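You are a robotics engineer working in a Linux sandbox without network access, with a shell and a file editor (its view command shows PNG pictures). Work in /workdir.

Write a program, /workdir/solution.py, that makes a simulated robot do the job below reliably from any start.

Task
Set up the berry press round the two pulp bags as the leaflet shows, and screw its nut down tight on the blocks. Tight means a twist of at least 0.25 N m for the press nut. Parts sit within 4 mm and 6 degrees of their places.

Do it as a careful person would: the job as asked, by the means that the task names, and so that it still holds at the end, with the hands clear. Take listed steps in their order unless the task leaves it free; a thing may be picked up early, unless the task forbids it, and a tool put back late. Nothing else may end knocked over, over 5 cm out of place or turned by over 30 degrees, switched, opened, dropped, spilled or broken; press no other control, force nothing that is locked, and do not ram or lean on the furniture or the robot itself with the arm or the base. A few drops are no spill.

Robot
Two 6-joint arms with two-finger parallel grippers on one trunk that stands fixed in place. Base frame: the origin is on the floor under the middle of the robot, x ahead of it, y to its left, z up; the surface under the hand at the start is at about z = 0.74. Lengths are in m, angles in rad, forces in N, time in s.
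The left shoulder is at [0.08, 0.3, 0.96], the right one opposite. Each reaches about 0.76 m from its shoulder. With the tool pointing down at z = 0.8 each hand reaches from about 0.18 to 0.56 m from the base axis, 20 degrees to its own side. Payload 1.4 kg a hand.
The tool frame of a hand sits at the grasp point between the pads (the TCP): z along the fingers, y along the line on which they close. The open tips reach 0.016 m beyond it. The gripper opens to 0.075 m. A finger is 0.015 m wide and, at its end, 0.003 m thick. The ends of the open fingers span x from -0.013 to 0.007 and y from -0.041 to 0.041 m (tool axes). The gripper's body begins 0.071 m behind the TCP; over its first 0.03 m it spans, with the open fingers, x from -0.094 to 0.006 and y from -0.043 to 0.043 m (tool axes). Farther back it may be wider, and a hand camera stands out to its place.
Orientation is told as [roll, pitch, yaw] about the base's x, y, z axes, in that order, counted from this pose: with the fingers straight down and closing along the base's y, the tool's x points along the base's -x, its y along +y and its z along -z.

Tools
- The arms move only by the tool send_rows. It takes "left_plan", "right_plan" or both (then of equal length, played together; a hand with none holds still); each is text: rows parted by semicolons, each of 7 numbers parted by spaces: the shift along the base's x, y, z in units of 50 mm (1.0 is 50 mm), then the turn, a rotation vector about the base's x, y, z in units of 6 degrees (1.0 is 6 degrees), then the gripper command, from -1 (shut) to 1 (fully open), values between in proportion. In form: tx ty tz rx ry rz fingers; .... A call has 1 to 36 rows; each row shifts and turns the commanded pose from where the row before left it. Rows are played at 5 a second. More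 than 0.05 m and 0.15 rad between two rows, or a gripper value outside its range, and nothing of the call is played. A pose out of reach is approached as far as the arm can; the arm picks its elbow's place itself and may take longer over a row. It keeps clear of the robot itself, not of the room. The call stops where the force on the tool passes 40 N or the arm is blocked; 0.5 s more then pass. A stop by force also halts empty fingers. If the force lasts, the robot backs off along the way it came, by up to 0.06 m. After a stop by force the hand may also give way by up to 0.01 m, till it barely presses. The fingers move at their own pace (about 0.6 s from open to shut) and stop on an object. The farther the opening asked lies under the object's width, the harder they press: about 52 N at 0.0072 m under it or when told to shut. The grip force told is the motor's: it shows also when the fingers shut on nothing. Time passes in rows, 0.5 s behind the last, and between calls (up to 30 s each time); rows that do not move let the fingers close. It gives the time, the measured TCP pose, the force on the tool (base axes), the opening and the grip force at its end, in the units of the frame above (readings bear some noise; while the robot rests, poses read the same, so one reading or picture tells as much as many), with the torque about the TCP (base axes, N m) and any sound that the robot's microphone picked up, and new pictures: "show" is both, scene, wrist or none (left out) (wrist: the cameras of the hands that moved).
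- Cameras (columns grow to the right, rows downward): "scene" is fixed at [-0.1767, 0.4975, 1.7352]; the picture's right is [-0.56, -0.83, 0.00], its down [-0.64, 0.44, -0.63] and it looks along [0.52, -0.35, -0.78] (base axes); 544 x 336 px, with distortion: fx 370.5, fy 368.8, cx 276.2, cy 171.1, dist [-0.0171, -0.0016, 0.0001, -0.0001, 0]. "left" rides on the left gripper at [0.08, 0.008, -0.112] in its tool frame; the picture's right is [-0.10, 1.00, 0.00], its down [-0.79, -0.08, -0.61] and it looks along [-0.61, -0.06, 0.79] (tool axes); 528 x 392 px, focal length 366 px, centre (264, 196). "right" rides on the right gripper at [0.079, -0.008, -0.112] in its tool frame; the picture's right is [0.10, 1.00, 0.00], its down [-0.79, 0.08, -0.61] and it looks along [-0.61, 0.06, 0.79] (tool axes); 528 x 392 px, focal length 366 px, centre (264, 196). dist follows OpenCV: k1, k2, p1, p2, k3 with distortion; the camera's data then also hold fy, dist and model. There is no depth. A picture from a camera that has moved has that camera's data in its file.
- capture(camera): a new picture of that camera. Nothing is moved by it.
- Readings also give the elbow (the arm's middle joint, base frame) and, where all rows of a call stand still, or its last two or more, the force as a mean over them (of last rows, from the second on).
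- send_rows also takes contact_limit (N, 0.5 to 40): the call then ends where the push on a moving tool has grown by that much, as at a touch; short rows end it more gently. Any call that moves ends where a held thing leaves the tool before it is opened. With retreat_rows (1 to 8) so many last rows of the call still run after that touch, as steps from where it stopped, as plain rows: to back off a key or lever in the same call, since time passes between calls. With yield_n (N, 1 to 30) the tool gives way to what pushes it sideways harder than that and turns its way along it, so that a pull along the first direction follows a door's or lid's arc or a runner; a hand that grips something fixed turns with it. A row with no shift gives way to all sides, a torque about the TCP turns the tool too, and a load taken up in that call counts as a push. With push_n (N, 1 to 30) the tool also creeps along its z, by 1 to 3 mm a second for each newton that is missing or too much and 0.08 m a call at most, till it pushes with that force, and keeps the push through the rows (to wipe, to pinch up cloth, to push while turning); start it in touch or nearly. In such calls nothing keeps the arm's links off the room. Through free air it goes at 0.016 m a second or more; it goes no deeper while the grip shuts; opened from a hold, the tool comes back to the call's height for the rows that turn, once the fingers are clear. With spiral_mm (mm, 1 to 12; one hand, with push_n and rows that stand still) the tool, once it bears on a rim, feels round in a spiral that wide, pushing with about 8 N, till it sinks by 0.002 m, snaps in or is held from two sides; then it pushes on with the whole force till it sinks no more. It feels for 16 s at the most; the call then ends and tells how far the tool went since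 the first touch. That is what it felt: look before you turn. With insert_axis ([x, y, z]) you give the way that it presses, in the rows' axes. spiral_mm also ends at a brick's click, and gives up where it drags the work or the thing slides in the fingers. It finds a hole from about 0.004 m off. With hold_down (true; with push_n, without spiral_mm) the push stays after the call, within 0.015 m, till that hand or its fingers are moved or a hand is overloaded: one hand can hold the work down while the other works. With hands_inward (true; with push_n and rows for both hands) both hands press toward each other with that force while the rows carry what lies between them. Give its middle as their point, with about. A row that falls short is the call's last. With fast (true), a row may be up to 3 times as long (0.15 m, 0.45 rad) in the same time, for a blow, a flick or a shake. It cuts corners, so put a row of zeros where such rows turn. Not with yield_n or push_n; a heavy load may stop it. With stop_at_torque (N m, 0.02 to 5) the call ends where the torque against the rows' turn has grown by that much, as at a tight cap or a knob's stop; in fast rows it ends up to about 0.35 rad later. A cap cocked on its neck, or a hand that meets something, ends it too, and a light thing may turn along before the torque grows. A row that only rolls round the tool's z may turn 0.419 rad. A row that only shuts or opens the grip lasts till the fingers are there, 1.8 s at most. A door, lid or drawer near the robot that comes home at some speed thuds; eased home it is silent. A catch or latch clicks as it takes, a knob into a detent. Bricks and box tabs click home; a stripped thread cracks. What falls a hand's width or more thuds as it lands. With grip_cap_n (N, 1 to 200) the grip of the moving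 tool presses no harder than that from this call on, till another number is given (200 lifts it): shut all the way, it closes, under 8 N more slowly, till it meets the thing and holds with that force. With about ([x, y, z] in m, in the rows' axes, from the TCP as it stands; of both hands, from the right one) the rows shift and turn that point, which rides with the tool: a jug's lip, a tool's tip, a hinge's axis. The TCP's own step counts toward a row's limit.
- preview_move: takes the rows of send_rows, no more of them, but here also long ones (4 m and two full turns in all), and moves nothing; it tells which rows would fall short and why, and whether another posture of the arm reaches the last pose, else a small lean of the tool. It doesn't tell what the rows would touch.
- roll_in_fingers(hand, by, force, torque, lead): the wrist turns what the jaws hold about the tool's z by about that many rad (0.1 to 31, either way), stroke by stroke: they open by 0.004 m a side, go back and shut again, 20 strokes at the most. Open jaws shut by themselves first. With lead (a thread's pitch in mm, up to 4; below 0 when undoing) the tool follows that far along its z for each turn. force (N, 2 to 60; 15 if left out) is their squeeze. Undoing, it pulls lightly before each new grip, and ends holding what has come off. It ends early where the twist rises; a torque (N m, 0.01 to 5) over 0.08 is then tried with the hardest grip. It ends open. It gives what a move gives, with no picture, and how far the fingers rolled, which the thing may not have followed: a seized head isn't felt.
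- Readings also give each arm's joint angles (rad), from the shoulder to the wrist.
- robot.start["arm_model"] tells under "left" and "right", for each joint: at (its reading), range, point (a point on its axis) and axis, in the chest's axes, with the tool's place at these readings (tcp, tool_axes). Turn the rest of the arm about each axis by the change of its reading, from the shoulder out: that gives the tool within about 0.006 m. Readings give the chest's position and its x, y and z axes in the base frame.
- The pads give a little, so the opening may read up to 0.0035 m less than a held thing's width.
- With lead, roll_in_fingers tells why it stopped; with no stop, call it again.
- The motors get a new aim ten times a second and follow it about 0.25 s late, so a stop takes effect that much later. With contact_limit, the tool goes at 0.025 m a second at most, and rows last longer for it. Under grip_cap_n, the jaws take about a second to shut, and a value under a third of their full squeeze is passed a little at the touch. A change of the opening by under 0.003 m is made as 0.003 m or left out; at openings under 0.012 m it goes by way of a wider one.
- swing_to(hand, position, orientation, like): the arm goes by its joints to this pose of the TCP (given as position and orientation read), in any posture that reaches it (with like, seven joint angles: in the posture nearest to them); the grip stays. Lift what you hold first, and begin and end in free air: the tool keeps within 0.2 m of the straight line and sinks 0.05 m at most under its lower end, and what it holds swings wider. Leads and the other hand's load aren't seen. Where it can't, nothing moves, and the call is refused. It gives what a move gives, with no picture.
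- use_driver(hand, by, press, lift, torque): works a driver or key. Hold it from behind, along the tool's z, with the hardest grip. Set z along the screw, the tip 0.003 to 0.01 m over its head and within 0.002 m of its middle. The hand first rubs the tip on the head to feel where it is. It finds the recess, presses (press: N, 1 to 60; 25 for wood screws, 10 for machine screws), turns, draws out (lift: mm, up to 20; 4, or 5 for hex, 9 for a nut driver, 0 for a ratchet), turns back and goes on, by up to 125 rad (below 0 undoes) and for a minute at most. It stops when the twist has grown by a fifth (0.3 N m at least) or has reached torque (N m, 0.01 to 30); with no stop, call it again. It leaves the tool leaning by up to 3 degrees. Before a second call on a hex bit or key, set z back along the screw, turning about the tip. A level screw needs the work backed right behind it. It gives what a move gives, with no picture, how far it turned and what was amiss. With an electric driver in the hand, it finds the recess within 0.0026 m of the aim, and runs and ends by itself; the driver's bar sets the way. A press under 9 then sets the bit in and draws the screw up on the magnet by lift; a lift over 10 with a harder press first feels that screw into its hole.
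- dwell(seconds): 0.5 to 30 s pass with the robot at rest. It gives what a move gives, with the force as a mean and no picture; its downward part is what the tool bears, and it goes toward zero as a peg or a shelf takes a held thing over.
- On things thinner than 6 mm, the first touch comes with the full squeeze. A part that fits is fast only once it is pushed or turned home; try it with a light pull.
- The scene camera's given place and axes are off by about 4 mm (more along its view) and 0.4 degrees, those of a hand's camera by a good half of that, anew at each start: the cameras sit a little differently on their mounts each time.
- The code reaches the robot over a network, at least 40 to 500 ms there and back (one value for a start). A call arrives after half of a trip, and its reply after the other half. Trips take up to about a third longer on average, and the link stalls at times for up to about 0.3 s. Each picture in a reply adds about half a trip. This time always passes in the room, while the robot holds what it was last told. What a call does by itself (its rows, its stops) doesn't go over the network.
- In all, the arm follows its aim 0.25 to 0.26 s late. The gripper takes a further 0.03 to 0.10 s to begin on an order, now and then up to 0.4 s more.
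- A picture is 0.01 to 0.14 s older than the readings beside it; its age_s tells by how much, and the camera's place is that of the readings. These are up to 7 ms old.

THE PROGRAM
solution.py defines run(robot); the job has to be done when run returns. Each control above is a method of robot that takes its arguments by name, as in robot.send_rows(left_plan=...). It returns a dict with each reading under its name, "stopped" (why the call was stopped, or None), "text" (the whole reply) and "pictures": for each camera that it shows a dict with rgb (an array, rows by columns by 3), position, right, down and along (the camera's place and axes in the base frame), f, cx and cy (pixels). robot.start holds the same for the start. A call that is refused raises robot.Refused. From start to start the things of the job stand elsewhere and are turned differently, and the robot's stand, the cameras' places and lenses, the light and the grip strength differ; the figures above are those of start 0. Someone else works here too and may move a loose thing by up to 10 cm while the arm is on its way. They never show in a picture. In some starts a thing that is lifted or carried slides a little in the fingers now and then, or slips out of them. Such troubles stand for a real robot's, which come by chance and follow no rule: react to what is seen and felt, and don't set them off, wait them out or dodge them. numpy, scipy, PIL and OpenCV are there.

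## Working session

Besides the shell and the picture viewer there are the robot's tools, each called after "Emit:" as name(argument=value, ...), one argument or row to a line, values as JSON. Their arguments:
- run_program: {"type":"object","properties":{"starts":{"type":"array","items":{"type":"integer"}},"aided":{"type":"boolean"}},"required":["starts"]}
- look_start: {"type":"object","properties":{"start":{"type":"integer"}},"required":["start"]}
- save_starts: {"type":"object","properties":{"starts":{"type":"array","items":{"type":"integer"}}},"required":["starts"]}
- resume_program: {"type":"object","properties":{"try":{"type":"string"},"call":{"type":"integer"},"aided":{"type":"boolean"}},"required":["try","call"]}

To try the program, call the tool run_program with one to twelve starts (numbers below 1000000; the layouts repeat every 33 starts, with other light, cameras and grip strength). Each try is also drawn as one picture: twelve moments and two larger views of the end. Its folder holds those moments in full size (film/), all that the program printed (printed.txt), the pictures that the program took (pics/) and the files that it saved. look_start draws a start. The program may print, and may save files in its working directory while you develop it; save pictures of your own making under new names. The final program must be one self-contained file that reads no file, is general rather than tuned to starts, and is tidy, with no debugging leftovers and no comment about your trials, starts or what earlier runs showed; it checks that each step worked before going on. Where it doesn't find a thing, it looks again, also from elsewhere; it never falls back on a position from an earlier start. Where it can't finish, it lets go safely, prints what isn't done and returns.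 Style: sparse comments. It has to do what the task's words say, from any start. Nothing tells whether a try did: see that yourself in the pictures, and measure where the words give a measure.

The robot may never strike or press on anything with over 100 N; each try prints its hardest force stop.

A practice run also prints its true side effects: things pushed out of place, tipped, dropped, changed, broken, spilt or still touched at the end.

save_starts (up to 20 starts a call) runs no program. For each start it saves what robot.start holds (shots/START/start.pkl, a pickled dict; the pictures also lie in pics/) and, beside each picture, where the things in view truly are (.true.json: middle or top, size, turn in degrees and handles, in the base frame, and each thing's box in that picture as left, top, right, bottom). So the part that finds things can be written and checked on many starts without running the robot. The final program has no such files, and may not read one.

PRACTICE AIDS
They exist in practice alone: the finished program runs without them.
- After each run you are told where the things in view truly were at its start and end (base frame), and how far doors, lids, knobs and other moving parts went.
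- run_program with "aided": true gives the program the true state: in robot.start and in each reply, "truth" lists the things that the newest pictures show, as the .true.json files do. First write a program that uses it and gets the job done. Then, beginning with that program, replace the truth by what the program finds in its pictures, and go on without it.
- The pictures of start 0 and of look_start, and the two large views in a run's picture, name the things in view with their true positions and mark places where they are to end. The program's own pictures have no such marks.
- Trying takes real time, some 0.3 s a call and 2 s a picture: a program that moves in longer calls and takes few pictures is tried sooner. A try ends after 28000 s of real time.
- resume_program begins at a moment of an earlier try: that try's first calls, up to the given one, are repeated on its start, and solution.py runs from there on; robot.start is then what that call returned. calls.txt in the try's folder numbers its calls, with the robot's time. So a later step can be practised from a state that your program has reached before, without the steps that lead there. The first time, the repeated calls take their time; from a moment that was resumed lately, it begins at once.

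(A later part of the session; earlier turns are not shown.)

```bash
cd /workdir; cat src/p4_view.py src/p5_arm.py src/p6_drive.py
```

```text
# ---------------------------------------------------------------- pictures

# material, log(R/G), log(B/G), log brightness against the table, and the three spreads
COLOURS = [
    (BLUE, -0.17, 0.14, -0.1, 0.05, 0.05, 0.5),
    (RED, 0.95, 0.0, -0.5, 0.28, 0.08, 0.6),
    (PURPLE, 0.6, 0.42, -0.6, 0.2, 0.13, 0.6),
    (WOOD, 0.32, -0.4, -0.6, 0.09, 0.12, 0.6),
    (WOOD, 0.16, -0.33, 0.0, 0.06, 0.1, 0.5),
    (BRASS, 0.28, -1.15, -0.3, 0.12, 0.35, 0.6),
    (BRASS, 0.01, -0.38, 0.55, 0.06, 0.22, 0.2),
    (DARK, -0.02, 0.0, -1.3, 0.07, 0.07, 0.55),
    (WHITE, 0.02, -0.04, 0.2, 0.06, 0.07, 0.4),
]


def tones(rgb):
    c = np.log(rgb.astype(np.float32) + 8)
    return np.dstack([c[..., 0] - c[..., 1], c[..., 2] - c[..., 1], c.mean(2)])


def table_tone(rgb, last=None):
    """The table's colour and brightness. It is the bluest thing in the first picture."""
    t = tones(cv2.resize(rgb, None, fx=0.25, fy=0.25, interpolation=cv2.INTER_AREA)).reshape(-1, 3)
    t = t[t[:, 2] > 3.9]
    if last is None:
        last = np.median(t[np.argsort(t[:, 0] - t[:, 1])[:1500]], 0)
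    t = t[(np.abs(t[:, :2] - last[:2]) < 0.09).all(1)]
    return np.r_[np.median(t[:, :2], 0), np.percentile(t[:, 2], 65)] if len(t) > 600 else last


def camera_pose(picture):
    u, _, vt = np.linalg.svd(np.array([picture[k] for k in ("right", "down", "along")], float).T)
    return pose(u @ vt, picture["position"])


class View:
    def __init__(self, picture, tone):
        self.rgb = picture["rgb"]
        self.size = self.rgb.shape[:2]
        self.f, self.cx, self.cy = picture["f"], picture["cx"], picture["cy"]
        self.smooth = cv2.GaussianBlur(self.rgb.astype(np.float32), (0, 0), 0.7)
        t = tones(self.smooth) - np.float32(tone - (COLOURS[0][1], COLOURS[0][2], 0))
        like = np.zeros(self.size + (8,), np.float32)
        for m, *row in COLOURS:
            mean, spread = np.float32(row[:3]), np.float32(row[3:])
            d = (((t - mean) / spread) ** 2).sum(2)
            like[..., m] += (1 + d / 8) ** -5.5 / spread.prod()
        like[..., UNSEEN] = 0.01
        self.chance = like / like.sum(2, keepdims=True)

    def project(self, P):
        return P[..., :2] / np.maximum(P[..., 2:], 1e-3) * self.f + (self.cx, self.cy)

    def inside(self, pix, margin=0):
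        return ((pix >= margin) & (pix < np.array(self.size[::-1]) - 1 - margin)).all(-1)

    def matches(self, pix, edge, reach):
        """For each edge point, the strengths and offsets of the three best picture edges along its normal."""
        s = np.arange(-reach - 4, reach + 5)
        at = (pix[:, None] + s[:, None] * edge["normal"][:, None]).astype(np.float32)
        sample = lambda img: cv2.remap(img, at, None, cv2.INTER_LINEAR, borderMode=cv2.BORDER_REPLICATE)
        colour = sample(self.smooth)
        slope = norm(colour[:, 2:] - colour[:, :-2])[:, 2:-2]
        level = colour.mean(2)[:, 4:-4]
        chance = np.concatenate([sample(self.chance[..., :4]), sample(self.chance[..., 4:])], 2)
        own = chance[np.arange(len(pix)), :, np.minimum(edge["inner"], UNSEEN)]
        before, after = (own[:, :-8] + own[:, 1:-7] + own[:, 2:-6]) / 3, (own[:, 8:] + own[:, 7:-1] + own[:, 6:-2]) / 3
        a, b, c = slope[:, :-2], slope[:, 1:-1], slope[:, 2:]
        strength = np.clip((b / (level + 25) - 0.03) / 0.15, 0, 1) * ((b >= a) & (b > c))
        alike = (edge["inner"] == edge["outer"]) | (edge["inner"] == STEEL)
        steel = (edge["inner"] == STEEL)[:, None]
        strength *= np.where(alike[:, None], 0.6 * np.where(steel, 0.7, np.minimum(before, after) + 0.15 * before),
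                             np.clip(1.3 * (before - after), 0, 1) + 0.15 * before)
        offset = s[4:-4] + np.clip(0.5 * (a - c) / np.minimum(a - 2 * b + c, -1e-3), -0.5, 0.5)
        strength *= self.inside(at[:, 4:-4], 1)
        best = np.argsort(-strength, 1)[:, :3]
        return np.take_along_axis(strength, best, 1), np.take_along_axis(offset, best, 1)



# ---------------------------------------------------------------- the arms

BASE, OFFSET, GAIN, SAG, TOOL, MOUNT, DRIFT = (slice(i, i + 6) for i in range(0, 42, 6))
CALIBRATION_SPREAD = np.r_[[3 * MM] * 3, [0.008] * 3, [0.012] * 6, [0.008] * 6, [0.02] * 6, [3 * MM] * 3, [0.04] * 3,
                           [2.5 * MM] * 3, [0.005] * 3, 0.001, 0.0015, 0.0015, 0.003, 0.003, 0.003]
STIFFNESS = np.array([330, 250, 250, 16.5, 16.5, 10])
WEIGHT = dict(bag=2.8, half=1.4, staple=0.4, board=0.5, block=0.4, nut=2.0)


class Arm:
    """Kinematics of one arm, as it reads itself and as it truly stands (by the calibration found so far)."""

    def __init__(self, start, side):
        model, joints = start["arm_model"][side], [0, 1, 3, 4, 5, 6]
        self.side, self.sign = side, 1 if side == "left" else -1
        self.limits, self.home = np.array(model["range"])[joints], np.array(model["at"])[joints]
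        p, roll = np.array(model["point"])[joints], np.array(model["axis"][6])
        wrist = p[5] + roll * ((p[4] - p[5]) @ roll)
        self.foot = np.r_[p[0, :2], p[1, 2]] + start["chest position"]
        self.lengths = norm(p[1, :2] - p[0, :2]), norm(p[2] - p[1]), norm(p[3] - p[2]), norm(wrist - p[3])
        self.straight = self.home[2] - math.acos(unit(p[2] - p[1]) @ unit(p[3] - p[2]))
        self.wrist = np.array(model["tool_axes"]) @ (wrist - model["tcp"])
        self.limits[2, 0], self.limits[4] = self.straight + 0.15, (0.25, math.pi - 0.25)
        self.calibration = np.zeros(42)
        self.update(start)
        self.camera = inv(self.read) @ camera_pose(start["pictures"][side])
        self.command, self.bias, self.asked = self.q.copy(), np.zeros(6), self.opening
        self.load = self.view = None

    def own(self, q):
        """This arm's version of a posture given for the left arm."""
        return np.array(q) if self.sign > 0 else np.multiply(q, (-1, 1, 1, 1, -1, -1)) + (0, 0, 0, 0, math.pi, 0)

    def update(self, reply):
        R = Rotation.from_euler("xyz", reply[self.side + "_orientation"]).as_matrix() @ DOWN
        self.read = pose(R, reply[self.side + "_position"])
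        self.q, self.opening = self.inverse(self.read), reply[self.side + "_opening"]

    def forward(self, q):
        """Poses of the upper arm, forearm, wrist and tool."""
        q1, q2, q3, q4, q5, q6 = np.moveaxis(q, -1, 0)
        yaw = turn(UP, q1)
        upper, fore, wrist = (yaw @ turn(Y, a) for a in (q2, q2 + q3 - self.straight, q2 + q3 + q4 - math.pi))
        tool = wrist @ turn(X, math.pi / 2 - q5) @ turn(UP, -q6) @ DOWN
        steps = np.array([yaw[..., 0], upper[..., 2], fore[..., 2], -wrist[..., 2]])
        p = self.foot + np.cumsum((steps.T * self.lengths).T, 0)
        return np.array([pose(upper, p[0]), pose(fore, p[1]), pose(wrist, p[3]), pose(tool, p[3] - tool @ self.wrist)])

    def inverse(self, T, least_bend=0.0):
        out, upper, fore, drop = self.lengths
        w = apply(T, self.wrist) - self.foot
        q1 = np.arctan2(w[..., 1], w[..., 0])
        M = turn(UP, -q1) @ T[..., :3, :3] @ DOWN
        pitch = np.arctan2(M[..., 0, 2], M[..., 2, 2])
        r, z = norm(w[..., :2]) - out + drop * np.sin(pitch), w[..., 2] + drop * np.cos(pitch)
        bend = np.arccos(np.clip((r * r + z * z - upper ** 2 - fore ** 2) / (2 * upper * fore), -1, math.cos(least_bend)))
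        q2, q3 = np.arctan2(r, z) - np.arctan2(fore * np.sin(bend), upper + fore * np.cos(bend)), bend + self.straight
        return np.stack([q1, q2, q3, pitch + math.pi - q2 - q3, np.arccos(np.clip(-M[..., 1, 2], -1, 1)),
                         -np.arctan2(M[..., 1, 0], M[..., 1, 1])], -1)

    def misreading(self, q, c):
        upper, fore, wrist, tool = self.forward(q)
        weight = apply(tool, np.array([-0.044, 0, -0.08]))
        lever = [np.cross(F[..., :3, k], weight - F[..., :3, 3])[..., 2] for F, k in ((upper, 1), (fore, 1), (wrist, 1), (wrist, 0))]
        lever = np.stack([0 * lever[0]] + lever + [0.1 * tool[..., 2, 1]], -1)
        return c[..., OFFSET] + c[..., DRIFT] + c[..., GAIN] * (q - self.home) + c[..., SAG] * lever

    def ends(self, c):
        return nudged(pose(p=self.foot), c[..., BASE]) @ pose(p=-self.foot), nudged(pose(), c[..., TOOL])

    def links(self, q, c=None):
        c = self.calibration if c is None else c
        base, tool = self.ends(c)
        links = base @ self.forward(q + self.misreading(q, c))
        links[3] = links[3] @ tool
        return links

    def hand(self, q=None):
        return self.links(self.q if q is None else q)[3]

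    def eye(self, q, c=None):
        c = self.calibration if c is None else c
        return self.links(q, c)[3] @ nudged(self.camera, c[..., MOUNT])

    def reach(self, T):
        """The joint readings at which the hand truly has pose T."""
        base, tool = self.ends(self.calibration)
        q = self.inverse(inv(base) @ T @ inv(tool), 0.1)
        return q - self.misreading(q - self.misreading(q, self.calibration), self.calibration)

    def give(self, q, point, force):
        """How far the joints give way to a downward force at a point of the tool."""
        height = apply(self.forward(q[:, None] + np.vstack([np.zeros(6), np.eye(6) * 1e-5]))[3], point)[..., 2]
        return force * (height[:, :1] - height[:, 1:]) * 1e5 / STIFFNESS

    def sag(self, q):
        return self.give(q, apply(self.load.T, self.load.shape.centre), WEIGHT[self.load.kind]) if self.load else 0.0

    def slack(self, q):
        return np.minimum(q - self.limits[:, 0], self.limits[:, 1] - q).min(-1)

    def raised(self, q, rise, pull):
        """The posture with the hand that much higher and nearer to the shoulder, as far as the joints allow."""
        shift = rise * UP - pull * np.array([math.cos(q[0]), math.sin(q[0]), 0])
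        return np.clip(self.inverse(shifted(self.forward(q)[3], shift), 0.3), self.limits[:, 0] + 0.04, self.limits[:, 1] - 0.04)

    def bodies(self, q, opening):
        upper, fore, wrist, tool = self.links(q)
        finger = np.multiply.outer(opening / 2, Y)
        parts = [("finger_a", tool @ pose(p=finger)), ("finger_b", tool @ pose(p=-finger)), ("palm", tool),
                 (self.side + "_camera", tool), ("wrist", wrist), ("link", fore), ("link", upper)]
        return [(SHAPES[name], T) for name, T in parts]


# ---------------------------------------------------------------- moving

WIDEST = 0.075
STICTION = np.array([1.4, 3.2, 1.5, 8.8, 8, 9.6]) * 1e-3


class Shot:
    """A wrist picture, with how both arms stood when it was taken."""

    def __init__(self, arm, view, arms):
        self.arm, self.view = arm, view
        self.stance = {a: (a.q.copy(), a.opening) for a in arms}
        self.eye = arm.eye(arm.q)


class Driver:
    """Plays joint paths as rows, leading each joint by what its friction takes away."""

    def __init__(self, robot):
        self.robot = robot
        self.arms = [Arm(robot.start, side) for side in SIDES]
        self.tone = {arm: table_tone(robot.start["pictures"][arm.side]["rgb"]) for arm in self.arms}

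    def shot(self, arm, picture):
        tone = self.tone[arm]
        self.tone[arm] = tone + (table_tone(picture["rgb"], tone) - tone) * (0.4, 0.4, 1)
        arm.view = View(picture, self.tone[arm])
        return Shot(arm, arm.view, self.arms)

    def capture(self, arm):
        return self.shot(arm, self.robot.capture(camera=arm.side)["pictures"][arm.side])

    def paced(self, arm, corners, pace):
        """Joint positions, one a row, from where the arm is through the corners, easing in and out."""
        corners = np.vstack([arm.q, corners])
        fine = np.vstack([np.linspace(a, b, 8, endpoint=False) for a, b in zip(corners, corners[1:])] + [corners[-1]])
        tool = arm.forward(fine)[3]
        step = gap(tool[:-1], tool[1:])
        effort = np.max([norm(step[:, :3]), norm(step[:, 3:]) * 0.28, np.abs(np.diff(fine, axis=0)).max(1) * 0.28], 0)
        along = np.r_[0, np.cumsum(effort + 1e-9)]
        count = math.ceil(along[-1] / pace)
        speed = np.minimum(np.minimum(np.arange(count + 2), np.arange(count + 2)[::-1]) + 1, 3) if count > 2 else np.ones(count)
        at = np.cumsum(speed) / speed.sum() * along[-1]
        return np.array([np.interp(at, along, column) for column in fine.T]).T

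    def play(self, paths, hold=2, free=True, look=False, **options):
        """Returns the reply, with "halted" telling whether the paths were cut short, and the pictures as "shots"."""
        length, commands = max(map(len, paths.values())) + hold, {}
        for arm, path in paths.items():
            before = np.vstack([[arm.q] * 4, path])[:len(path)]
            lead = STICTION * np.tanh((path - before) / (0.55 * STICTION + 0.001)) - arm.bias - arm.sag(path)
            command = np.clip(path + lead, arm.limits[:, 0] + 0.005, arm.limits[:, 1] - 0.005)
            commands[arm] = command[np.minimum(np.arange(length), len(path) - 1)]
        reply = self.send(commands, look, **options)
        for arm, path in paths.items():
            if free and not reply["halted"]:
                arm.bias = np.clip(arm.bias + 0.5 * (arm.q - path[-1]), -0.03, 0.03)
        return reply

    def send(self, commands, look=False, **options):
        rows = {}
        for arm, command in commands.items():
            tool = arm.forward(np.vstack([arm.command, command]))[3]
            rows[arm] = gap(tool[:-1], tool[1:])
        split = np.max([np.ceil(np.maximum(norm(r[:, :3]) / 0.049, norm(r[:, 3:]) / 0.148) + 1e-9) for r in rows.values()], 0)
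        for arm, r in rows.items():
            r = np.repeat(r / split[:, None], split.astype(int), 0) / np.repeat([0.05, 6 * DEG], 3)
            rows[arm] = [" ".join("%.5f" % v for v in [*row, 2 * arm.asked / WIDEST - 1]) for row in r]
        for first in range(0, int(split.sum()), 36):
            plans = {arm.side + "_plan": ";".join(r[first:first + 36]) for arm, r in rows.items()}
            show = "wrist" if look and first + 36 >= split.sum() else "none"
            try:
                reply = dict(self.robot.send_rows(show=show, **plans, **options))
            except self.robot.Refused as refusal:
                raise Setback(f"a move was refused: {refusal}")
            reply["halted"] = bool(reply["stopped"]) or "out of reach" in reply["text"]
            if reply["halted"]:
                break
        for arm in self.arms:
            arm.update(reply)
        for arm, command in commands.items():
            arm.command = arm.q if reply["halted"] else command[-1]
        pictures = reply.get("pictures") or {}
        reply["shots"] = [self.shot(arm, pictures[arm.side]) if arm.side in pictures else self.capture(arm)
                          for arm in commands if look]
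        return reply

    def jaws(self, arm, opening, rows=2, **options):
        arm.asked = min(opening, WIDEST)
        return self.send({arm: np.array([arm.command] * rows)}, **options)
```

```bash
cd /workdir; cat src/p7_scene.py src/p8_find.py
```

```text
# ---------------------------------------------------------------- keeping track

STANDING = spread((6, 6, 0.3), (0.3, 0.3, 6))
TUMBLED = spread((6, 6, 3), (4, 4, 6))
MODEL_ERROR = dict(bag=spread(0.5, 0.8), leaflet=spread(3, 1), press=spread(0.25, 0.12), half=spread(0.25, 0.2),
                   finger=spread(0.5, 0.4), staple=spread(0.2, 0.6))


class Thing:
    """A thing's pose is in the base frame, or in the tool frame while an arm holds it."""

    def __init__(self, kind, T, slot):
        self.kind, self.shape, self.T, self.slot = kind, SHAPES[kind], T, slot
        self.holder, self.side, self.tries = None, None, 0

    def where(self, q=None):
        return self.holder.hand(q) @ self.T if self.holder else self.T

    def middle(self):
        return apply(self.where(), self.shape.centre)


class Fit:
    """How well a thing's model sits on a picture: edge points tried, share of them matched, share of its own colour."""

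    def __init__(self, count=0, edges=0.0, colour=0.0):
        self.count, self.edges, self.colour = count, edges, colour
        self.good = count >= 15 and edges > 0.36 and colour > 0.4
        self.bad = count >= 25 and (edges < 0.25 or colour < 0.25)


class Scene:
    def __init__(self, arms):
        self.arms, self.things = arms, []
        self.slots = {arm: slice(42 * i, 42 * i + 42) for i, arm in enumerate(arms)}
        self.P = np.diag(np.tile(CALIBRATION_SPREAD, 2) ** 2)
        self.posture = {arm: arm.q for arm in arms}
        self.table = None

    def of(self, kind):
        return [t for t in self.things if t.kind == kind]

    def add(self, kind, T, cov):
        self.things.append(Thing(kind, T, slice(len(self.P), len(self.P) + 6)))
        self.P = block_diag(self.P, cov)
        return self.things[-1]

    def put(self, thing, T, cov, holder=None):
        thing.T, thing.holder = T, holder
        self.P[thing.slot], self.P[:, thing.slot] = 0, 0
        self.loosen(thing, cov)

    def loosen(self, thing, cov):
        self.P[thing.slot, thing.slot] += cov

    def state(self):
        return self.P.copy(), [(t, t.T) for t in self.things], [a.calibration for a in self.arms], dict(self.posture)

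    def restore(self, state, step=None):
        P, things, calibrations, posture = state
        step = np.zeros(len(P)) if step is None else step
        self.P, self.things, self.posture = P.copy(), [t for t, _ in things], dict(posture)
        for thing, T in things:
            thing.T = nudged(T, step[thing.slot])
        for arm, c in zip(self.arms, calibrations):
            arm.calibration = c + step[self.slots[arm]]

    def age(self, shot):
        """The part of an arm's error that no calibration explains fades as the arm moves."""
        for arm, (q, _) in shot.stance.items():
            keep = math.exp(-np.abs(q - self.posture[arm]).max() / 0.5 - 0.01)
            drift = np.arange(len(self.P))[self.slots[arm]][DRIFT]
            self.P[drift] *= keep
            self.P[:, drift] *= keep
            self.P[drift, drift] += (1 - keep ** 2) * CALIBRATION_SPREAD[DRIFT] ** 2
            arm.calibration = np.r_[arm.calibration[:DRIFT.start], keep * arm.calibration[DRIFT]]
            self.posture[arm] = q

    def render(self, shot):
        shot.eye = shot.arm.eye(shot.stance[shot.arm][0])
        bodies = [(t.shape, t.where(shot.stance[t.holder][0] if t.holder else None)) for t in self.things]
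        bodies += shot.arm.bodies(*shot.stance[shot.arm])[:3] + [(SHAPES["shelf"], pose())]
        bodies += [body for arm in self.arms if arm is not shot.arm for body in arm.bodies(*shot.stance[arm])]
        return Render(shot.view, shot.eye, bodies)

    def sensitivity(self, arm, q, frame):
        """The pose of an arm's hand or camera, and its twist for each unit of the state."""
        T = frame(np.tile(q, (43, 1)), arm.calibration + np.vstack([np.zeros(42), np.eye(42) * 1e-5]))
        A = np.zeros((6, len(self.P)))
        A[:, self.slots[arm]] = gap(T[0], T[1:]).T * 1e5
        return T[0], A

    def evidence(self, shot, render, wanted):
        """For each wanted thing and finger in view: its edge points, and how they move with the state."""
        eye, camera = self.sensitivity(shot.arm, shot.stance[shot.arm][0], shot.arm.eye)
        hands = {a: self.sensitivity(a, q, lambda q, c: a.links(q, c)[3]) for a, (q, _) in shot.stance.items()}
        for k, thing in enumerate(self.things + ["finger_a", "finger_b"]):
            edge = render.edges(k) if thing in wanted else None
            if edge is None or len(edge["points"]) < 8:
                continue
            finger, (shape, T) = isinstance(thing, str), render.things[k]
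            holder, origin = shot.arm if finger else thing.holder, apply(T, shape.centre)
            M = -carried(origin - eye[:3, 3]) @ camera
            axes = np.eye(6)
            if holder:
                hand, twist = hands[holder]
                M += carried(origin - hand[:3, 3]) @ twist
                axes = block_diag(hand[:3, :3], hand[:3, :3])
            if not finger:
                M[:, thing.slot] += carried(origin - T[:3, 3]) @ axes
            W = apply(T, edge["points"])
            C, n = apply(inv(eye), W), edge["normal"]
            g = (np.c_[n, -(n * C[:, :2]).sum(1) / C[:, 2]] * shot.view.f / C[:, 2:]) @ eye[:3, :3].T
            depth = np.r_[origin - eye[:3, 3], 0, 0, 0] * max(0.004, 0.3 * MM / shape.radius)
            error = MODEL_ERROR.get("finger" if finger else thing.kind, spread(0.25, 0.35)) + np.outer(depth, depth)
            yield dict(thing=thing, index=k, edge=edge, pix=shot.view.project(C), M=M, error=error,
                       J=np.c_[g, np.cross(W - origin, g)], blur=np.maximum(0.8, 0.3 * MM * shot.view.f / C[:, 2]))

    def solve(self, items, step, rounds):
        """Annealed least squares on the edge matches. Returns the step from the prior state, and the new covariance."""
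        M = np.vstack([item["M"] for item in items])
        C = M @ self.P @ M.T + block_diag(*[item["error"] for item in items])
        prior = -M @ step
        z = np.zeros(len(M))
        for share in np.linspace(0, 1, rounds):
            H, b = [], []
            for item, twist in zip(items, z.reshape(-1, 6)):
                J, (strength, offset) = item["J"], item["matches"]
                width = np.maximum(item["blur"], item["reach"] * 0.55 * 0.22 ** share)
                w = strength * np.exp(-0.5 * ((offset - (J @ twist)[:, None]) / width[:, None]) ** 2)
                total = w.sum(1)
                item["matched"] = total / (total + 0.15)
                weight = 0.3 * item["matched"] / width ** 2
                H.append(J.T @ (J * weight[:, None]))
                b.append(J.T @ (weight * (w * offset).sum(1) / (total + 1e-9)))
            H = block_diag(*H)
            gain = np.linalg.inv(np.eye(len(M)) + H @ C)
            y = gain @ (np.concatenate(b) - H @ prior)
            z = prior + C @ y
        PM = self.P @ M.T
        P = self.P - PM @ gain @ H @ PM.T
        return PM @ y, (P + P.T) / 2

    def observe(self, shot, wanted=None):
        """Updates the state from one picture. Returns a Fit for each thing."""
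        self.age(shot)
        wanted = self.things + ["finger_a", "finger_b"] * (not shot.arm.load) if wanted is None else wanted
        prior, step, reaches, fits = self.state(), np.zeros(len(self.P)), {}, {t: Fit() for t in self.things}
        for _ in range(5):
            render = self.render(shot)
            items = list(self.evidence(shot, render, wanted))
            if not items:
                self.restore(prior)
                return fits
            for item in items:
                C = item["M"] @ self.P @ item["M"].T + item["error"]
                doubt = math.sqrt(((item["J"] @ C) * item["J"]).sum(1).mean())
                last = reaches.get(item["thing"])
                item["reach"] = reaches[item["thing"]] = int(np.clip(last / 2.2 if last else 2.5 * doubt + 3, 4, 48))
                item["matches"] = shot.view.matches(item["pix"], item["edge"], item["reach"])
            before = step
            step, P = self.solve(items, before, 6)
            if max(item["reach"] for item in items) <= 5:
                break
            self.restore(prior, step)
        owner, stuff = render.thing[render.face], np.minimum(render.stuff[render.face], UNSEEN)
        colour = np.take_along_axis(shot.view.chance, stuff[..., None], 2)[..., 0]
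        for item in items:
            own = colour[(owner == item["index"]) & (stuff != UNSEEN)]
            fits[item["thing"]] = Fit(len(item["pix"]), item["matched"].mean(), own.mean() if len(own) else 1.0)
        misfits = [item["thing"] for item in items if item["matched"].mean() < 0.28]
        if misfits:
            self.restore(prior)
            return {**self.observe(shot, [t for t in wanted if t not in misfits]), **{t: fits[t] for t in misfits}}
        self.restore(prior, step)
        self.P, shot.eye = P, shot.arm.eye(shot.stance[shot.arm][0])
        return fits


# ---------------------------------------------------------------- finding things

# how each kind may lie on the table (a turn, in degrees), the usual way first
RESTS = dict(bag=[(0, 0, 0), (0, -90, 0)], half=[(0, 0, 0), (0, -90, 0), (0, 90, 0)], staple=[(90, 0, 0)],
             board=[(0, 0, 0), (0, -90, 0)])


def rests_of(kind):
    """The poses in which a thing lies still, with its middle over the origin."""
    shape, rests = SHAPES[kind], []
    for R in rot(np.multiply(RESTS.get(kind, [(0, 0, 0)]), DEG)):
        low = (shape.verts @ R[2]).min() if R[2, 2] < 0.9 else 0
        rests.append(pose(R, -np.r_[R[:2] @ shape.centre, low]))
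    return rests


class Hull:
    """For each small cell over the table and each material, how well the pictures agree that it is there."""
    STEP = np.array([5, 5, 10]) * MM
    CORNER = np.array([0.14, -0.75, TABLE + 0.002])
    COUNT = (175, 300, 10)

    def __init__(self, scene, shots):
        self.cells = self.CORNER + self.STEP * np.moveaxis(np.indices(self.COUNT), 0, -1)
        cells = self.cells.reshape(self.COUNT[0], -1, 3).astype(np.float32)
        support, allowed = np.zeros(cells.shape[:2] + (8,), np.float32), np.ones(cells.shape[:2] + (8,), np.float32)
        for shot in shots:
            eye, render = shot.eye, scene.render(shot)
            hidden = cv2.dilate((render.thing[render.face] >= len(scene.things)).astype(np.uint8), np.ones((13, 13)))
            at = shot.view.project(apply(inv(eye).astype(np.float32), cells)).astype(np.float32)
            chance = shot.view.chance * (1 - hidden[..., None])
            seen = np.dstack([cv2.remap(cv2.blur(chance[..., k:k + 4], (3, 3)), at, None, cv2.INTER_LINEAR) for k in (0, 4)])
            support += seen
            others = seen[..., 1:].sum(2, keepdims=True)
            allowed *= 1 - 0.85 * seen[..., :1] - 0.25 * (others - seen)
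        self.value = (allowed * np.minimum(support / 1.5, 1)).reshape(self.COUNT + (8,))
        self.blue = support.reshape(self.value.shape)[:, :, 0, BLUE] > 0.8

    def table(self):
        """Lower and upper corner of the table top, as far as it was seen."""
        blue = cv2.morphologyEx(self.blue.astype(np.uint8), cv2.MORPH_OPEN, np.ones((3, 3))) > 0
        xs, ys = self.cells[blue.sum(1) > 25, 0, 0, 0], self.cells[0, blue.sum(0) > 20, 0, 1]
        return np.array([(xs.min(), ys.min()), (xs.max(), ys.max())])

    def index(self, P):
        return np.round((P - self.CORNER) / self.STEP).astype(int)

    def clear(self, shape, T):
        near = norm(self.cells - apply(T, shape.centre)) < shape.radius + 0.01
        near[near] = shape.distance(apply(inv(T), self.cells[near]), 0.02) < 0.012
        self.value[near] *= 0.1

    def candidates(self, kind, rest, area, count, spacing=10):
        """The best poses for a kind of thing that lies on the table as in pose `rest`, with its middle in `area`."""
        shape, rng = SHAPES[kind], np.random.default_rng(0)
        P, N, stuff = shape.cloud(shape.radius / 14)
        inner, outer = apply(rest, P - 0.002 * N), P + 0.011 * N
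        free = shape.distance(outer, 0.02) > 0.008
        outer = apply(rest, outer)
        top = self.STEP[2] * (self.COUNT[2] - 0.6)
        a, b = (rng.permutation(np.flatnonzero(m))[:130] for m in ((inner[:, 2] < top) & (stuff < UNSEEN),
                                                                   free & (outer[:, 2] > -0.002) & (outer[:, 2] < top) & (stuff < UNSEEN)))
        points, stuff = np.vstack([inner[a], outer[b]]), np.r_[stuff[a], stuff[b]]
        weight = np.r_[np.full(len(a), 1 / len(a)), np.full(len(b), -0.8 / len(b))].astype(np.float32)
        pad = int(shape.radius / self.STEP[0]) + 4
        value = np.pad(self.value, ((pad, pad), (pad, pad), (0, 0), (0, 0)))
        main = np.bincount(stuff).argmax()
        busy = cv2.blur(self.value[..., main].max(2), (pad, pad)) > 0.06
        xy = self.cells[:, :, 0, :2]
        spots = np.argwhere(busy & ((xy > area[0]) & (xy < area[1])).all(-1) & (np.indices(busy.shape).sum(0) % 2 == 0))
        if not len(spots):
            return []
        yaws, strides = np.arange(0, 360, spacing) * DEG, np.array(value.strides) // 4
        first = (spots + pad) @ strides[:2]
        scores = np.array([value.ravel()[first[:, None] + np.c_[np.round(np.maximum(points @ turn(UP, yaw).T / self.STEP, (-999, -999, 0))),
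                                                                stuff].astype(int) @ strides] @ weight for yaw in yaws])
        found, period = [], math.pi if kind in ("block", "nut", "holder", "loaded_holder") else 2 * math.pi
        while len(found) < count and scores.max() > 0.08:
            i, j = np.unravel_index(scores.argmax(), scores.shape)
            found.append((scores[i, j], flat(*xy[tuple(spots[j])], TABLE, yaws[i]) @ rest))
            alike = np.abs((yaws - yaws[i] + period / 2) % period - period / 2) < 16 * DEG
            scores[np.ix_(alike, norm(spots - spots[j]) * self.STEP[0] < 0.3 * shape.radius)] = -1
        return found


def best_shots(shots, shape, T, count):
    """The pictures that show most of a thing."""
    points, shares = apply(T, shape.cloud(shape.radius / 4)[0]), []
    for shot in shots:
        C = apply(inv(shot.eye), points)
        pix = shot.view.project(C)
        hidden = np.abs(pix[:, 0] - shot.view.cx) < pix[:, 1] - 130
        shares.append((shot.view.inside(pix) & ~hidden & (pix[:, 1] < 335)).mean() * min(1, 0.4 / norm(C).mean()) ** 0.5)
    return [shots[i] for i in np.argsort(shares)[::-1][:count] if shares[i] > 0.1]


def trial(scene, shots, kind, T, cov=STANDING):
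    """Fits a thing from a guess, without keeping it. Returns how well it sits in the pictures, and its pose."""
    state, fits = scene.state(), []
    thing = scene.add(kind, T, cov)
    for shot in best_shots(shots, thing.shape, T, 4):
        eye = shot.eye
        fits.append(scene.observe(shot, [thing])[thing])
        shot.eye = eye
        if len(fits) == 2 and not any(fit.good for fit in fits) and any(fit.bad for fit in fits):
            break
    T = thing.T
    scene.restore(state)
    counts = np.array([min(fit.count, 60) for fit in fits])
    return counts @ np.array([fit.edges * min(1, fit.colour / 0.6) for fit in fits]) / (counts.sum() + 8), T


def recalibrate(scene, shots):
    """Works the pictures through from scratch, starting at the present estimate."""
    scene.P = block_diag(np.diag(np.tile(CALIBRATION_SPREAD, 2) ** 2) * 0.3, *[STANDING] * len(scene.things))
    press = scene.things[0]
    ordered = best_shots(shots, press.shape, press.T, len(shots))
    for shot in ordered + [s for s in shots if s not in ordered]:
        scene.observe(shot)


def find_press(scene, shots):
    found = Hull(scene, shots).candidates("press", pose(), [(0.3, -0.4), (0.8, 0.4)], 1, 360)
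    if found:
        press = scene.add("press", found[0][1], spread((15, 15, 0.2), (0.2, 0.2, 8)))
        for shot in best_shots(shots, press.shape, press.T, len(shots)):
            scene.observe(shot)
        recalibrate(scene, shots)
        for shot in shots:
            scene.render(shot)


def find_part(scene, shots, hull, kind, hints=()):
    """Adds a thing of this kind to the scene if the pictures show one more of them. Hints are poses to try first."""
    def rounds():
        yield [(T, TUMBLED if kind != "staple" else spread(2, 2)) for T in hints]
        for rest in rests_of(kind):
            cov = TUMBLED if lean_of(rest) else STANDING * (4 if kind == "leaflet" else 1)
            yield [(T, cov) for _, T in hull.candidates(kind, rest, scene.table + [[0.01], [-0.01]], 12)]

    best = 0.45, None, None
    for guesses in rounds():
        for T, cov in guesses:
            if best[0] < 0.68 and all(norm(t.middle() - apply(T, t.shape.centre)) > 0.015 for t in scene.of(kind)):
                best = max(best, (*trial(scene, shots, kind, T, cov), cov), key=lambda tried: tried[0])
        if best[0] > 0.56:
            break
    if best[1] is not None:
        hull.clear(SHAPES[kind], best[1])
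        return scene.add(kind, *best[1:])
```

```bash
cd /workdir; cat dev/dbg.py dev/t4.py dev/lg.sh dev/ed.py; cat solution.py
```

```text
exec(open('/workdir/dev/lib.py').read())
import traceback, os
class Tap:
    def __init__(s, r): s.r = r; s.start = r.start; s.Refused = r.Refused; s.n = 0; s.truth = {}; s.last = r.start; s.rec = []
    def __getattr__(s, k):
        def f(**kw):
            o = getattr(s.r, k)(**kw); s.n += 1
            if 'left_position' in o: s.last = o
            s.truth = o.get('truth') or s.truth
            return o
        return f
def tilt(G): return round(math.acos(np.clip(-G[2,2],-1,1))/DEG)
def f6(g): return '[%.1f %.1f %.1f|%.1f %.1f %.1f]' % (*(g[:3]*1e3), *(g[3:]/DEG))
def desc(t): T = t.where(); return '%s(%d,%d,%d y%d l%d)' % (t.kind, *np.round(t.middle() * 1e3), yaw_of(T) / DEG, lean_of(T) / DEG)
_trial = trial; LOG = [print]
def trial(scene, shots, kind, T, cov=STANDING):
    r = _trial(scene, shots, kind, T, cov); LOG[0]('    trial', kind, np.round(apply(r[1], SHAPES[kind].centre) * 1e3), 'y%d l%d %.2f' % (yaw_of(r[1]) / DEG, lean_of(r[1]) / DEG, r[0])); return r
class Dbg(Job):
    def __init__(s, robot):
        s.tap = Tap(robot); super().__init__(s.tap); s.t0 = time.time(); s.logf = open('log.txt', 'w'); os.makedirs('ov', exist_ok=True); os.makedirs('st', exist_ok=True)
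        s.mot = []; send = s.driver.send; LOG[0] = s.log
        def logged(commands, look=False, **o):
            pre = {a: (a.q.copy(), a.command.copy(), a.bias.copy()) for a in commands}; r = send(commands, look, **o)
            for a, c in commands.items(): s.mot.append(dict(n=s.tap.n, side=a.side, pre=pre[a], cmd=c, q=a.q.copy(), load=a.load and a.load.kind, com=a.load and apply(a.load.T, a.load.shape.centre), F=r.get(a.side + '_mean force', r[a.side + '_contact_force']), M=r[a.side + '_wrist_torque']))
            extra = [l for l in r['text'].split('\n') if 'sound' in l or 'microphone' in l or 'stopped' in l or 'reach' in l or 'left the' in l or 'heard' in l]
            if extra: s.log('  TEXT', extra)
            return r
        s.driver.send = logged
    def log(s, *a): print('c%d %ds' % (s.tap.n, time.time()-s.t0), *a, file=s.logf, flush=True)
    def see(s, shots):
        before = {t: t.T for t in s.scene.things}
        fits = super().see(shots)
        for sh in shots[:2]:
            cv2.imwrite('ov/%03d_%s.jpg' % (s.tap.n, sh.arm.side), picture(s.scene, sh, 1)[..., ::-1], [1, 92]); cv2.imwrite('ov/%03d_%s_raw.jpg' % (s.tap.n, sh.arm.side), sh.view.rgb[..., ::-1], [1, 97])
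        t = getattr(s, 'focus', None)
        if t in fits: s.log('  see', ''.join(sh.arm.side[0] for sh in shots), t.kind, 'n%d e%.2f c%.2f' % (fits[t].count, fits[t].edges, fits[t].colour), f6(gap(before[t], t.T)),
              ' '.join('BAD:%s' % x.kind for x, f in fits.items() if f.bad))
        return fits
    def follow(s, arm, corners, pace, look=False, **o):
        r = super().follow(arm, corners, pace, look, **o)
        s.log('  move', arm.side[0], len(corners), f6(gap(arm.hand(np.array(corners[-1])), arm.hand())), 'F', np.round(s.tap.last[arm.side + '_contact_force']), 'op %.1f' % (arm.opening*1e3))
        return r
    def tour(s, jitter):
        shots = super().tour(jitter)
        pickle.dump([(sh.arm.side, {a.side: v for a, v in sh.stance.items()}, dict(rgb=sh.view.rgb, f=sh.view.f, cx=sh.view.cx, cy=sh.view.cy)) for sh in shots], open('st/tour%03d.pkl' % s.tap.n, 'wb')); s.save()
        return shots
    def survey(s):
        s.log('SURVEY'); s.focus = None
        try: super().survey()
        finally: s.log('FOUND', s.scene.table is not None and s.scene.table.ravel(), ' '.join(map(desc, s.scene.things)))
    def recover(s):
        s.log('RECOVER', getattr(s, 'why', '')); super().recover()
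    def guard(s, f, *a):
        s.save()
        try: return f(*a)
        except Setback as e: s.why = str(e); raise
    def install(s, kind): return s.guard(super().install, kind)
    def screw_down(s): return s.guard(super().screw_down)
    def forget(s, thing): s.log('FORGET', desc(thing)); super().forget(thing)
    def pick(s, arm, thing, grip):
        s.focus = thing; G = GRIPS[thing.kind].T[grip]
        s.log('PICK', desc(thing), arm.side, 'grip', np.round(G[:3, 3]*1e3), 'tilt', tilt(G), 'width %.1f' % (GRIPS[thing.kind].width[grip]*1e3))
        return super().pick(arm, thing, grip)
    def put(s, arm, sites):
        thing = s.focus = arm.load; site = sites[0]; s.log('PUT', thing.kind, site.side, site.where()[:3, 3], 'cost %.1f' % site.cost)
        super().put(arm, sites)
        R = min((x.rest() for x in sites), key=lambda R: norm(gap(R, thing.T)))
        s.log('RESULT', thing.kind, f6(gap(R, thing.T)), 'misfit %.2f' % misfit(s.scene, thing, site.side) if site.side else 'stop')
    def drag(s, thing):
        s.focus = thing; s.log('SHOVE', desc(thing)); r = super().drag(thing); s.log('SHOVED', r, desc(thing)); return r
    def stroke(s, nut, hard):
        s.focus = nut; k = len(s.mot); r = super().stroke(nut, hard)
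        s.log('STROKE', s.cranking.side[0], 'hard' * hard, r, 'play %.2f' % (s.play(nut) * 1e3), desc(nut), 'F', [int(norm(np.array(m['F']))) for m in s.mot[k:] if len(m['cmd']) == 4]); return r
    def let_go(s, arm, T):
        s.log('  let go', f6(gap(T, arm.load.where()))); return super().let_go(arm, T)
    def save(s):
        pickle.dump(s.mot, open('mot.pkl', 'wb')); d = s.driver
        pickle.dump(dict(call=s.tap.n, arms=[{k: v for k, v in a.__dict__.items() if k not in ('load','view')} for a in s.arms], P=s.scene.P, table=s.scene.table, tone=[d.tone[a] for a in s.arms], hints=s.hints,
                         things=[(t.kind, t.T, t.slot, t.side, t.tries) for t in s.scene.things]), open('st/%03d.pkl' % s.tap.n, 'wb'))
    def load(s, path, live=True):
        o = pickle.load(open(path, 'rb'))
        for a, v, t in zip(s.arms, o['arms'], o['tone']): a.__dict__.update(v); s.driver.tone[a] = t
        s.tap.n = o['call']
        for a in s.arms:
            if live: s.driver.capture(a)
        s.scene.P, s.scene.table, s.hints = o['P'], o['table'], o.get('hints', s.hints); s.scene.things = []
        for k, T, slot, side, *tries in o['things']:
            t = Thing(k, T, slot); t.side = side; t.tries = (tries or [0])[0]; s.scene.things.append(t)
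        s.scene.posture = {a: a.q for a in s.arms}
        if live:
            rec = s.recover
            def once(): s.recover = rec
            s.recover = once
def go(robot, start=None, state=None):
    if state: robot.start = pickle.load(open('/workdir/shots/%d/start.pkl' % start, 'rb')) if isinstance(start, int) else pickle.load(open(start, 'rb'))
    pickle.dump({k: v for k, v in robot.start.items()}, open('start.pkl', 'wb'))
    j = Dbg(robot)
    try:
        if state: j.load(state)
        j.work(); j.withdraw(); j.report()
        print('misfits', ' '.join('%s %.2f' % (t.kind[:3], misfit(j.scene, t, t.side)) for t in j.scene.things if t.side), '| real %ds' % (time.time() - j.t0))
    except Exception as e:
        j.log(traceback.format_exc()); print('CRASH', traceback.format_exc()[-500:])
    j.save()
    return j
exec(open('/workdir/dev/dbg.py').read())
L=pickle.load(open('/workdir/dev/layouts.pkl','rb'))
KNOWN={0:(.49,.03),4:(.49,-.07),2:(.59,-.02),32:(.54,.13),7:(.44,-.07),11:(.54,.03),12:(.49,-.12),20:(.49,.03),26:(.54,-.07),31:(.54,-.07)}
class Ideal(Job):
    def __init__(s,n,dx):
        class R: start=pickle.load(open(f'/workdir/shots/{n}/start.pkl','rb'))
        super().__init__(R); sc=s.scene; s.out=[]
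        for a in s.arms: a.q=a.own(TOUR[0]); a.opening=a.asked=0.0; a.calibration[0]=-dx
        px,py=np.round((L[n]['press']-(0.49,0.03))/0.05)*0.05+(0.49,0.03)
        pr=sc.add('press',flat(px,py,TABLE),STANDING); sc.table=np.array([(0.2,-0.65),(0.95,0.62)])
        for t in L[n]['things']:
            k=KIND[t['name']]; sc.add(k,flat(*t['centre'][:2],t['foot_top_z'][0],t['yaw']*DEG)@pose(p=-SHAPES[k].centre*(1,1,0)),STANDING)
        C=np.array([(px+a,py+b) for a in(-.05,0,.05) for b in(-.05,0,.05)]); C=C[np.argsort(norm(C-L[n]['press']))]
        d=apart(pr.shape,flat(*C.T,TABLE),[(t.shape,t.T) for t in sc.things[1:]],0.01)
        pr.T=flat(*KNOWN.get(n,C[np.argmax(d>0.006)]),TABLE)
    def pick(s,arm,t,g):
        s.cur=t,g; s.cost=s.planner.grip_cost(arm,t,among=[g])[g]
    def put(s,arm,sites):
        (t,g),site=s.cur,sites[0]; c=s.planner.grip_cost(arm,t,site,among=[g])[g]
        s.out.append('%s%s%s%d(%.0f,%.0f)'%(t.kind[:3],('+%.1f'%site.cost if site.cost else '') if site.side else '~',arm.side[0].upper(),tilt(GRIPS[t.kind].T[g]),s.cost,c)); t.T=site.rest()
    def drag(s,t):
        t0=time.time(); r=s.planner.drag(t)
        if r: s.out.append('DRAG%s(%d,%d,tilt%d,%.0fs)'%(r[0].side[0],*r[2][:2]*1e3,tilt(r[1]),time.time()-t0)); t.T=shifted(t.T,r[2])
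        return bool(r)
def solve(n,dx):
    j=Ideal(n,dx); t0=time.time()
    for kind in os.environ.get("KINDS"," ".join(PLACES)).split():
        for _ in range(9):
            if not free_sides(j.scene,kind): break
            loose=[t for t in j.scene.of(kind) if not t.side]
            if not loose: j.out.append(kind+'?'); break
            try: j.install(kind)
            except Setback as e:
                j.out.append('%s-FAIL%s'%(kind.upper(),[int(np.isfinite(j.planner.grip_cost(a,t)).sum()) for t in loose for a in j.arms]))
                sd=free_sides(j.scene,kind)[0]; loose[0].T=place_of(j.scene,kind,sd); loose[0].side=sd
        else: j.out.append('LOOP')
    print(n,j.scene.things[0].T[:2,3],' '.join(j.out),'%.0fs'%(time.time()-t0),flush=True); return j
if __name__=='__main__':
    for n in sys.argv[2:]: solve(int(n),float(sys.argv[1])*MM)
#!/bin/bash
# lg.sh run [from to]  : outline, or all lines between two calls
f=$(ls -d /workdir/runs/$1*)/log.txt
if [ -z "$2" ]; then grep -E 'PICK|RESULT|RECOVER|FORGET|TEXT|SHOVE|Error|STROKE . hard' $f | sed -E 's/ +/ /g; s/ [0-9]+s / /; s/ width.*//; s/\. / /g' | cut -c1-${W:-150}
else awk -v a=$2 -v b=$3 '{c=substr($1,2)+0; if(c>=a&&c<=b)print}' $f | sed -E 's/ +/ /g; s/ [0-9]+s / /; s/\. / /g' | cut -c1-${W:-170}; fi
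def sub(p, a, b, n=1):
    p='/workdir/'+p; s=open(p).read(); assert s.count(a)>=1, (p,a); open(p,'w').write(s.replace(a,b) if n==0 else s.replace(a,b,n))
def cut(p, a, b, new):
    p='/workdir/'+p; s=open(p).read(); i=s.index(a); k=s.index(b,i) if b else len(s); open(p,'w').write(s[:i]+new+s[k:])
exec(open('/workdir/dev/dbg.py').read())
def run(robot): go(robot)
```

```bash
cd /workdir; export OMP_NUM_THREADS=1 OPENBLAS_NUM_THREADS=1; cat dev/map.py; (KINDS="bag" python dev/t4.py 0 26 10 22 27 12 &  KINDS="bag half staple" python dev/t4.py 0 15; wait); python dev/map.py 26 15 10 22
```

```text
exec(open('/workdir/dev/t4.py').read().split("if __name__")[0])
def draw(sc,s=520):
    im=np.full((int(.78*s),int(1.26*s),3),235,np.uint8); px=lambda P:np.c_[(0.6-P[:,1])*s,(0.93-P[:,0])*s].astype(np.int32)
    col={RED:(200,40,40),PURPLE:(120,40,120),WOOD:(190,140,70),BRASS:(220,190,0),DARK:(40,40,40),WHITE:(255,255,255),STEEL:(150,150,160)}
    for t in sc.things:
        V=apply(t.where(),t.shape.verts)
        for f in np.argsort(V[t.shape.quads,2].max(1)):
            cv2.fillConvexPoly(im,px(V[t.shape.quads[f]]),tuple(int(c*(0.8+0.2*(t.shape.owner[f]%2))) for c in col[t.shape.stuff[f]]))
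    for a in sc.arms:
        for r in (0.5,0.6,0.65): cv2.circle(im,tuple(map(int,px(a.foot[None])[0])),int(r*s),(0,150,0) if a.sign>0 else (0,0,220),1)
    return im
if __name__=='__main__':
    ns=list(map(int,sys.argv[1:])); sheet([draw(Ideal(n,0).scene) for n in ns],'a.png',2,ns)
26 [ 0.54 -0.07] bagR42(3,0) DRAGr(0,-45,tilt32,1s) DRAGr(0,45,tilt32,1s) DRAGr(0,-45,tilt32,1s) DRAGr(0,45,tilt32,1s) DRAGr(0,-45,tilt32,1s) DRAGr(0,45,tilt32,1s) DRAGr(0,-45,tilt32,1s) DRAGr(0,45,tilt32,1s) LOOP 13s
10 [ 0.49 -0.02] bagL49(8,0) DRAGr(-103,-60,tilt24,1s) bag~R0(0,0) bagL49(2,1) 8s
22 [ 0.49 -0.02] bagL49(3,0) DRAGr(-240,0,tilt16,2s) bagL49(2,1) 6s
27 [0.54 0.03] bagR49(3,0) DRAGr(-207,-120,tilt48,1s) bagL49(4,0) 3s
12 [ 0.49 -0.12] bagL49(3,0) DRAGr(-95,-95,tilt32,1s) bag~R28(0,0) bagR49(3,0) 5s
15 [ 0.54 -0.07] bagL49(3,0) bag~R0(0,0) bagL49(3,0) halR28(0,0) halL35(1,0) DRAGl(-46,173,tilt24,2s) DRAGl(0,60,tilt8,1s) DRAGl(0,75,tilt8,1s) DRAGl(0,45,tilt8,1s) DRAGl(0,45,tilt8,1s) DRAGl(45,0,tilt8,1s) DRAGl(-45,0,tilt8,1s) DRAGl(45,0,tilt8,1s) DRAGl(-45,0,tilt8,1s) LOOP 127s
```

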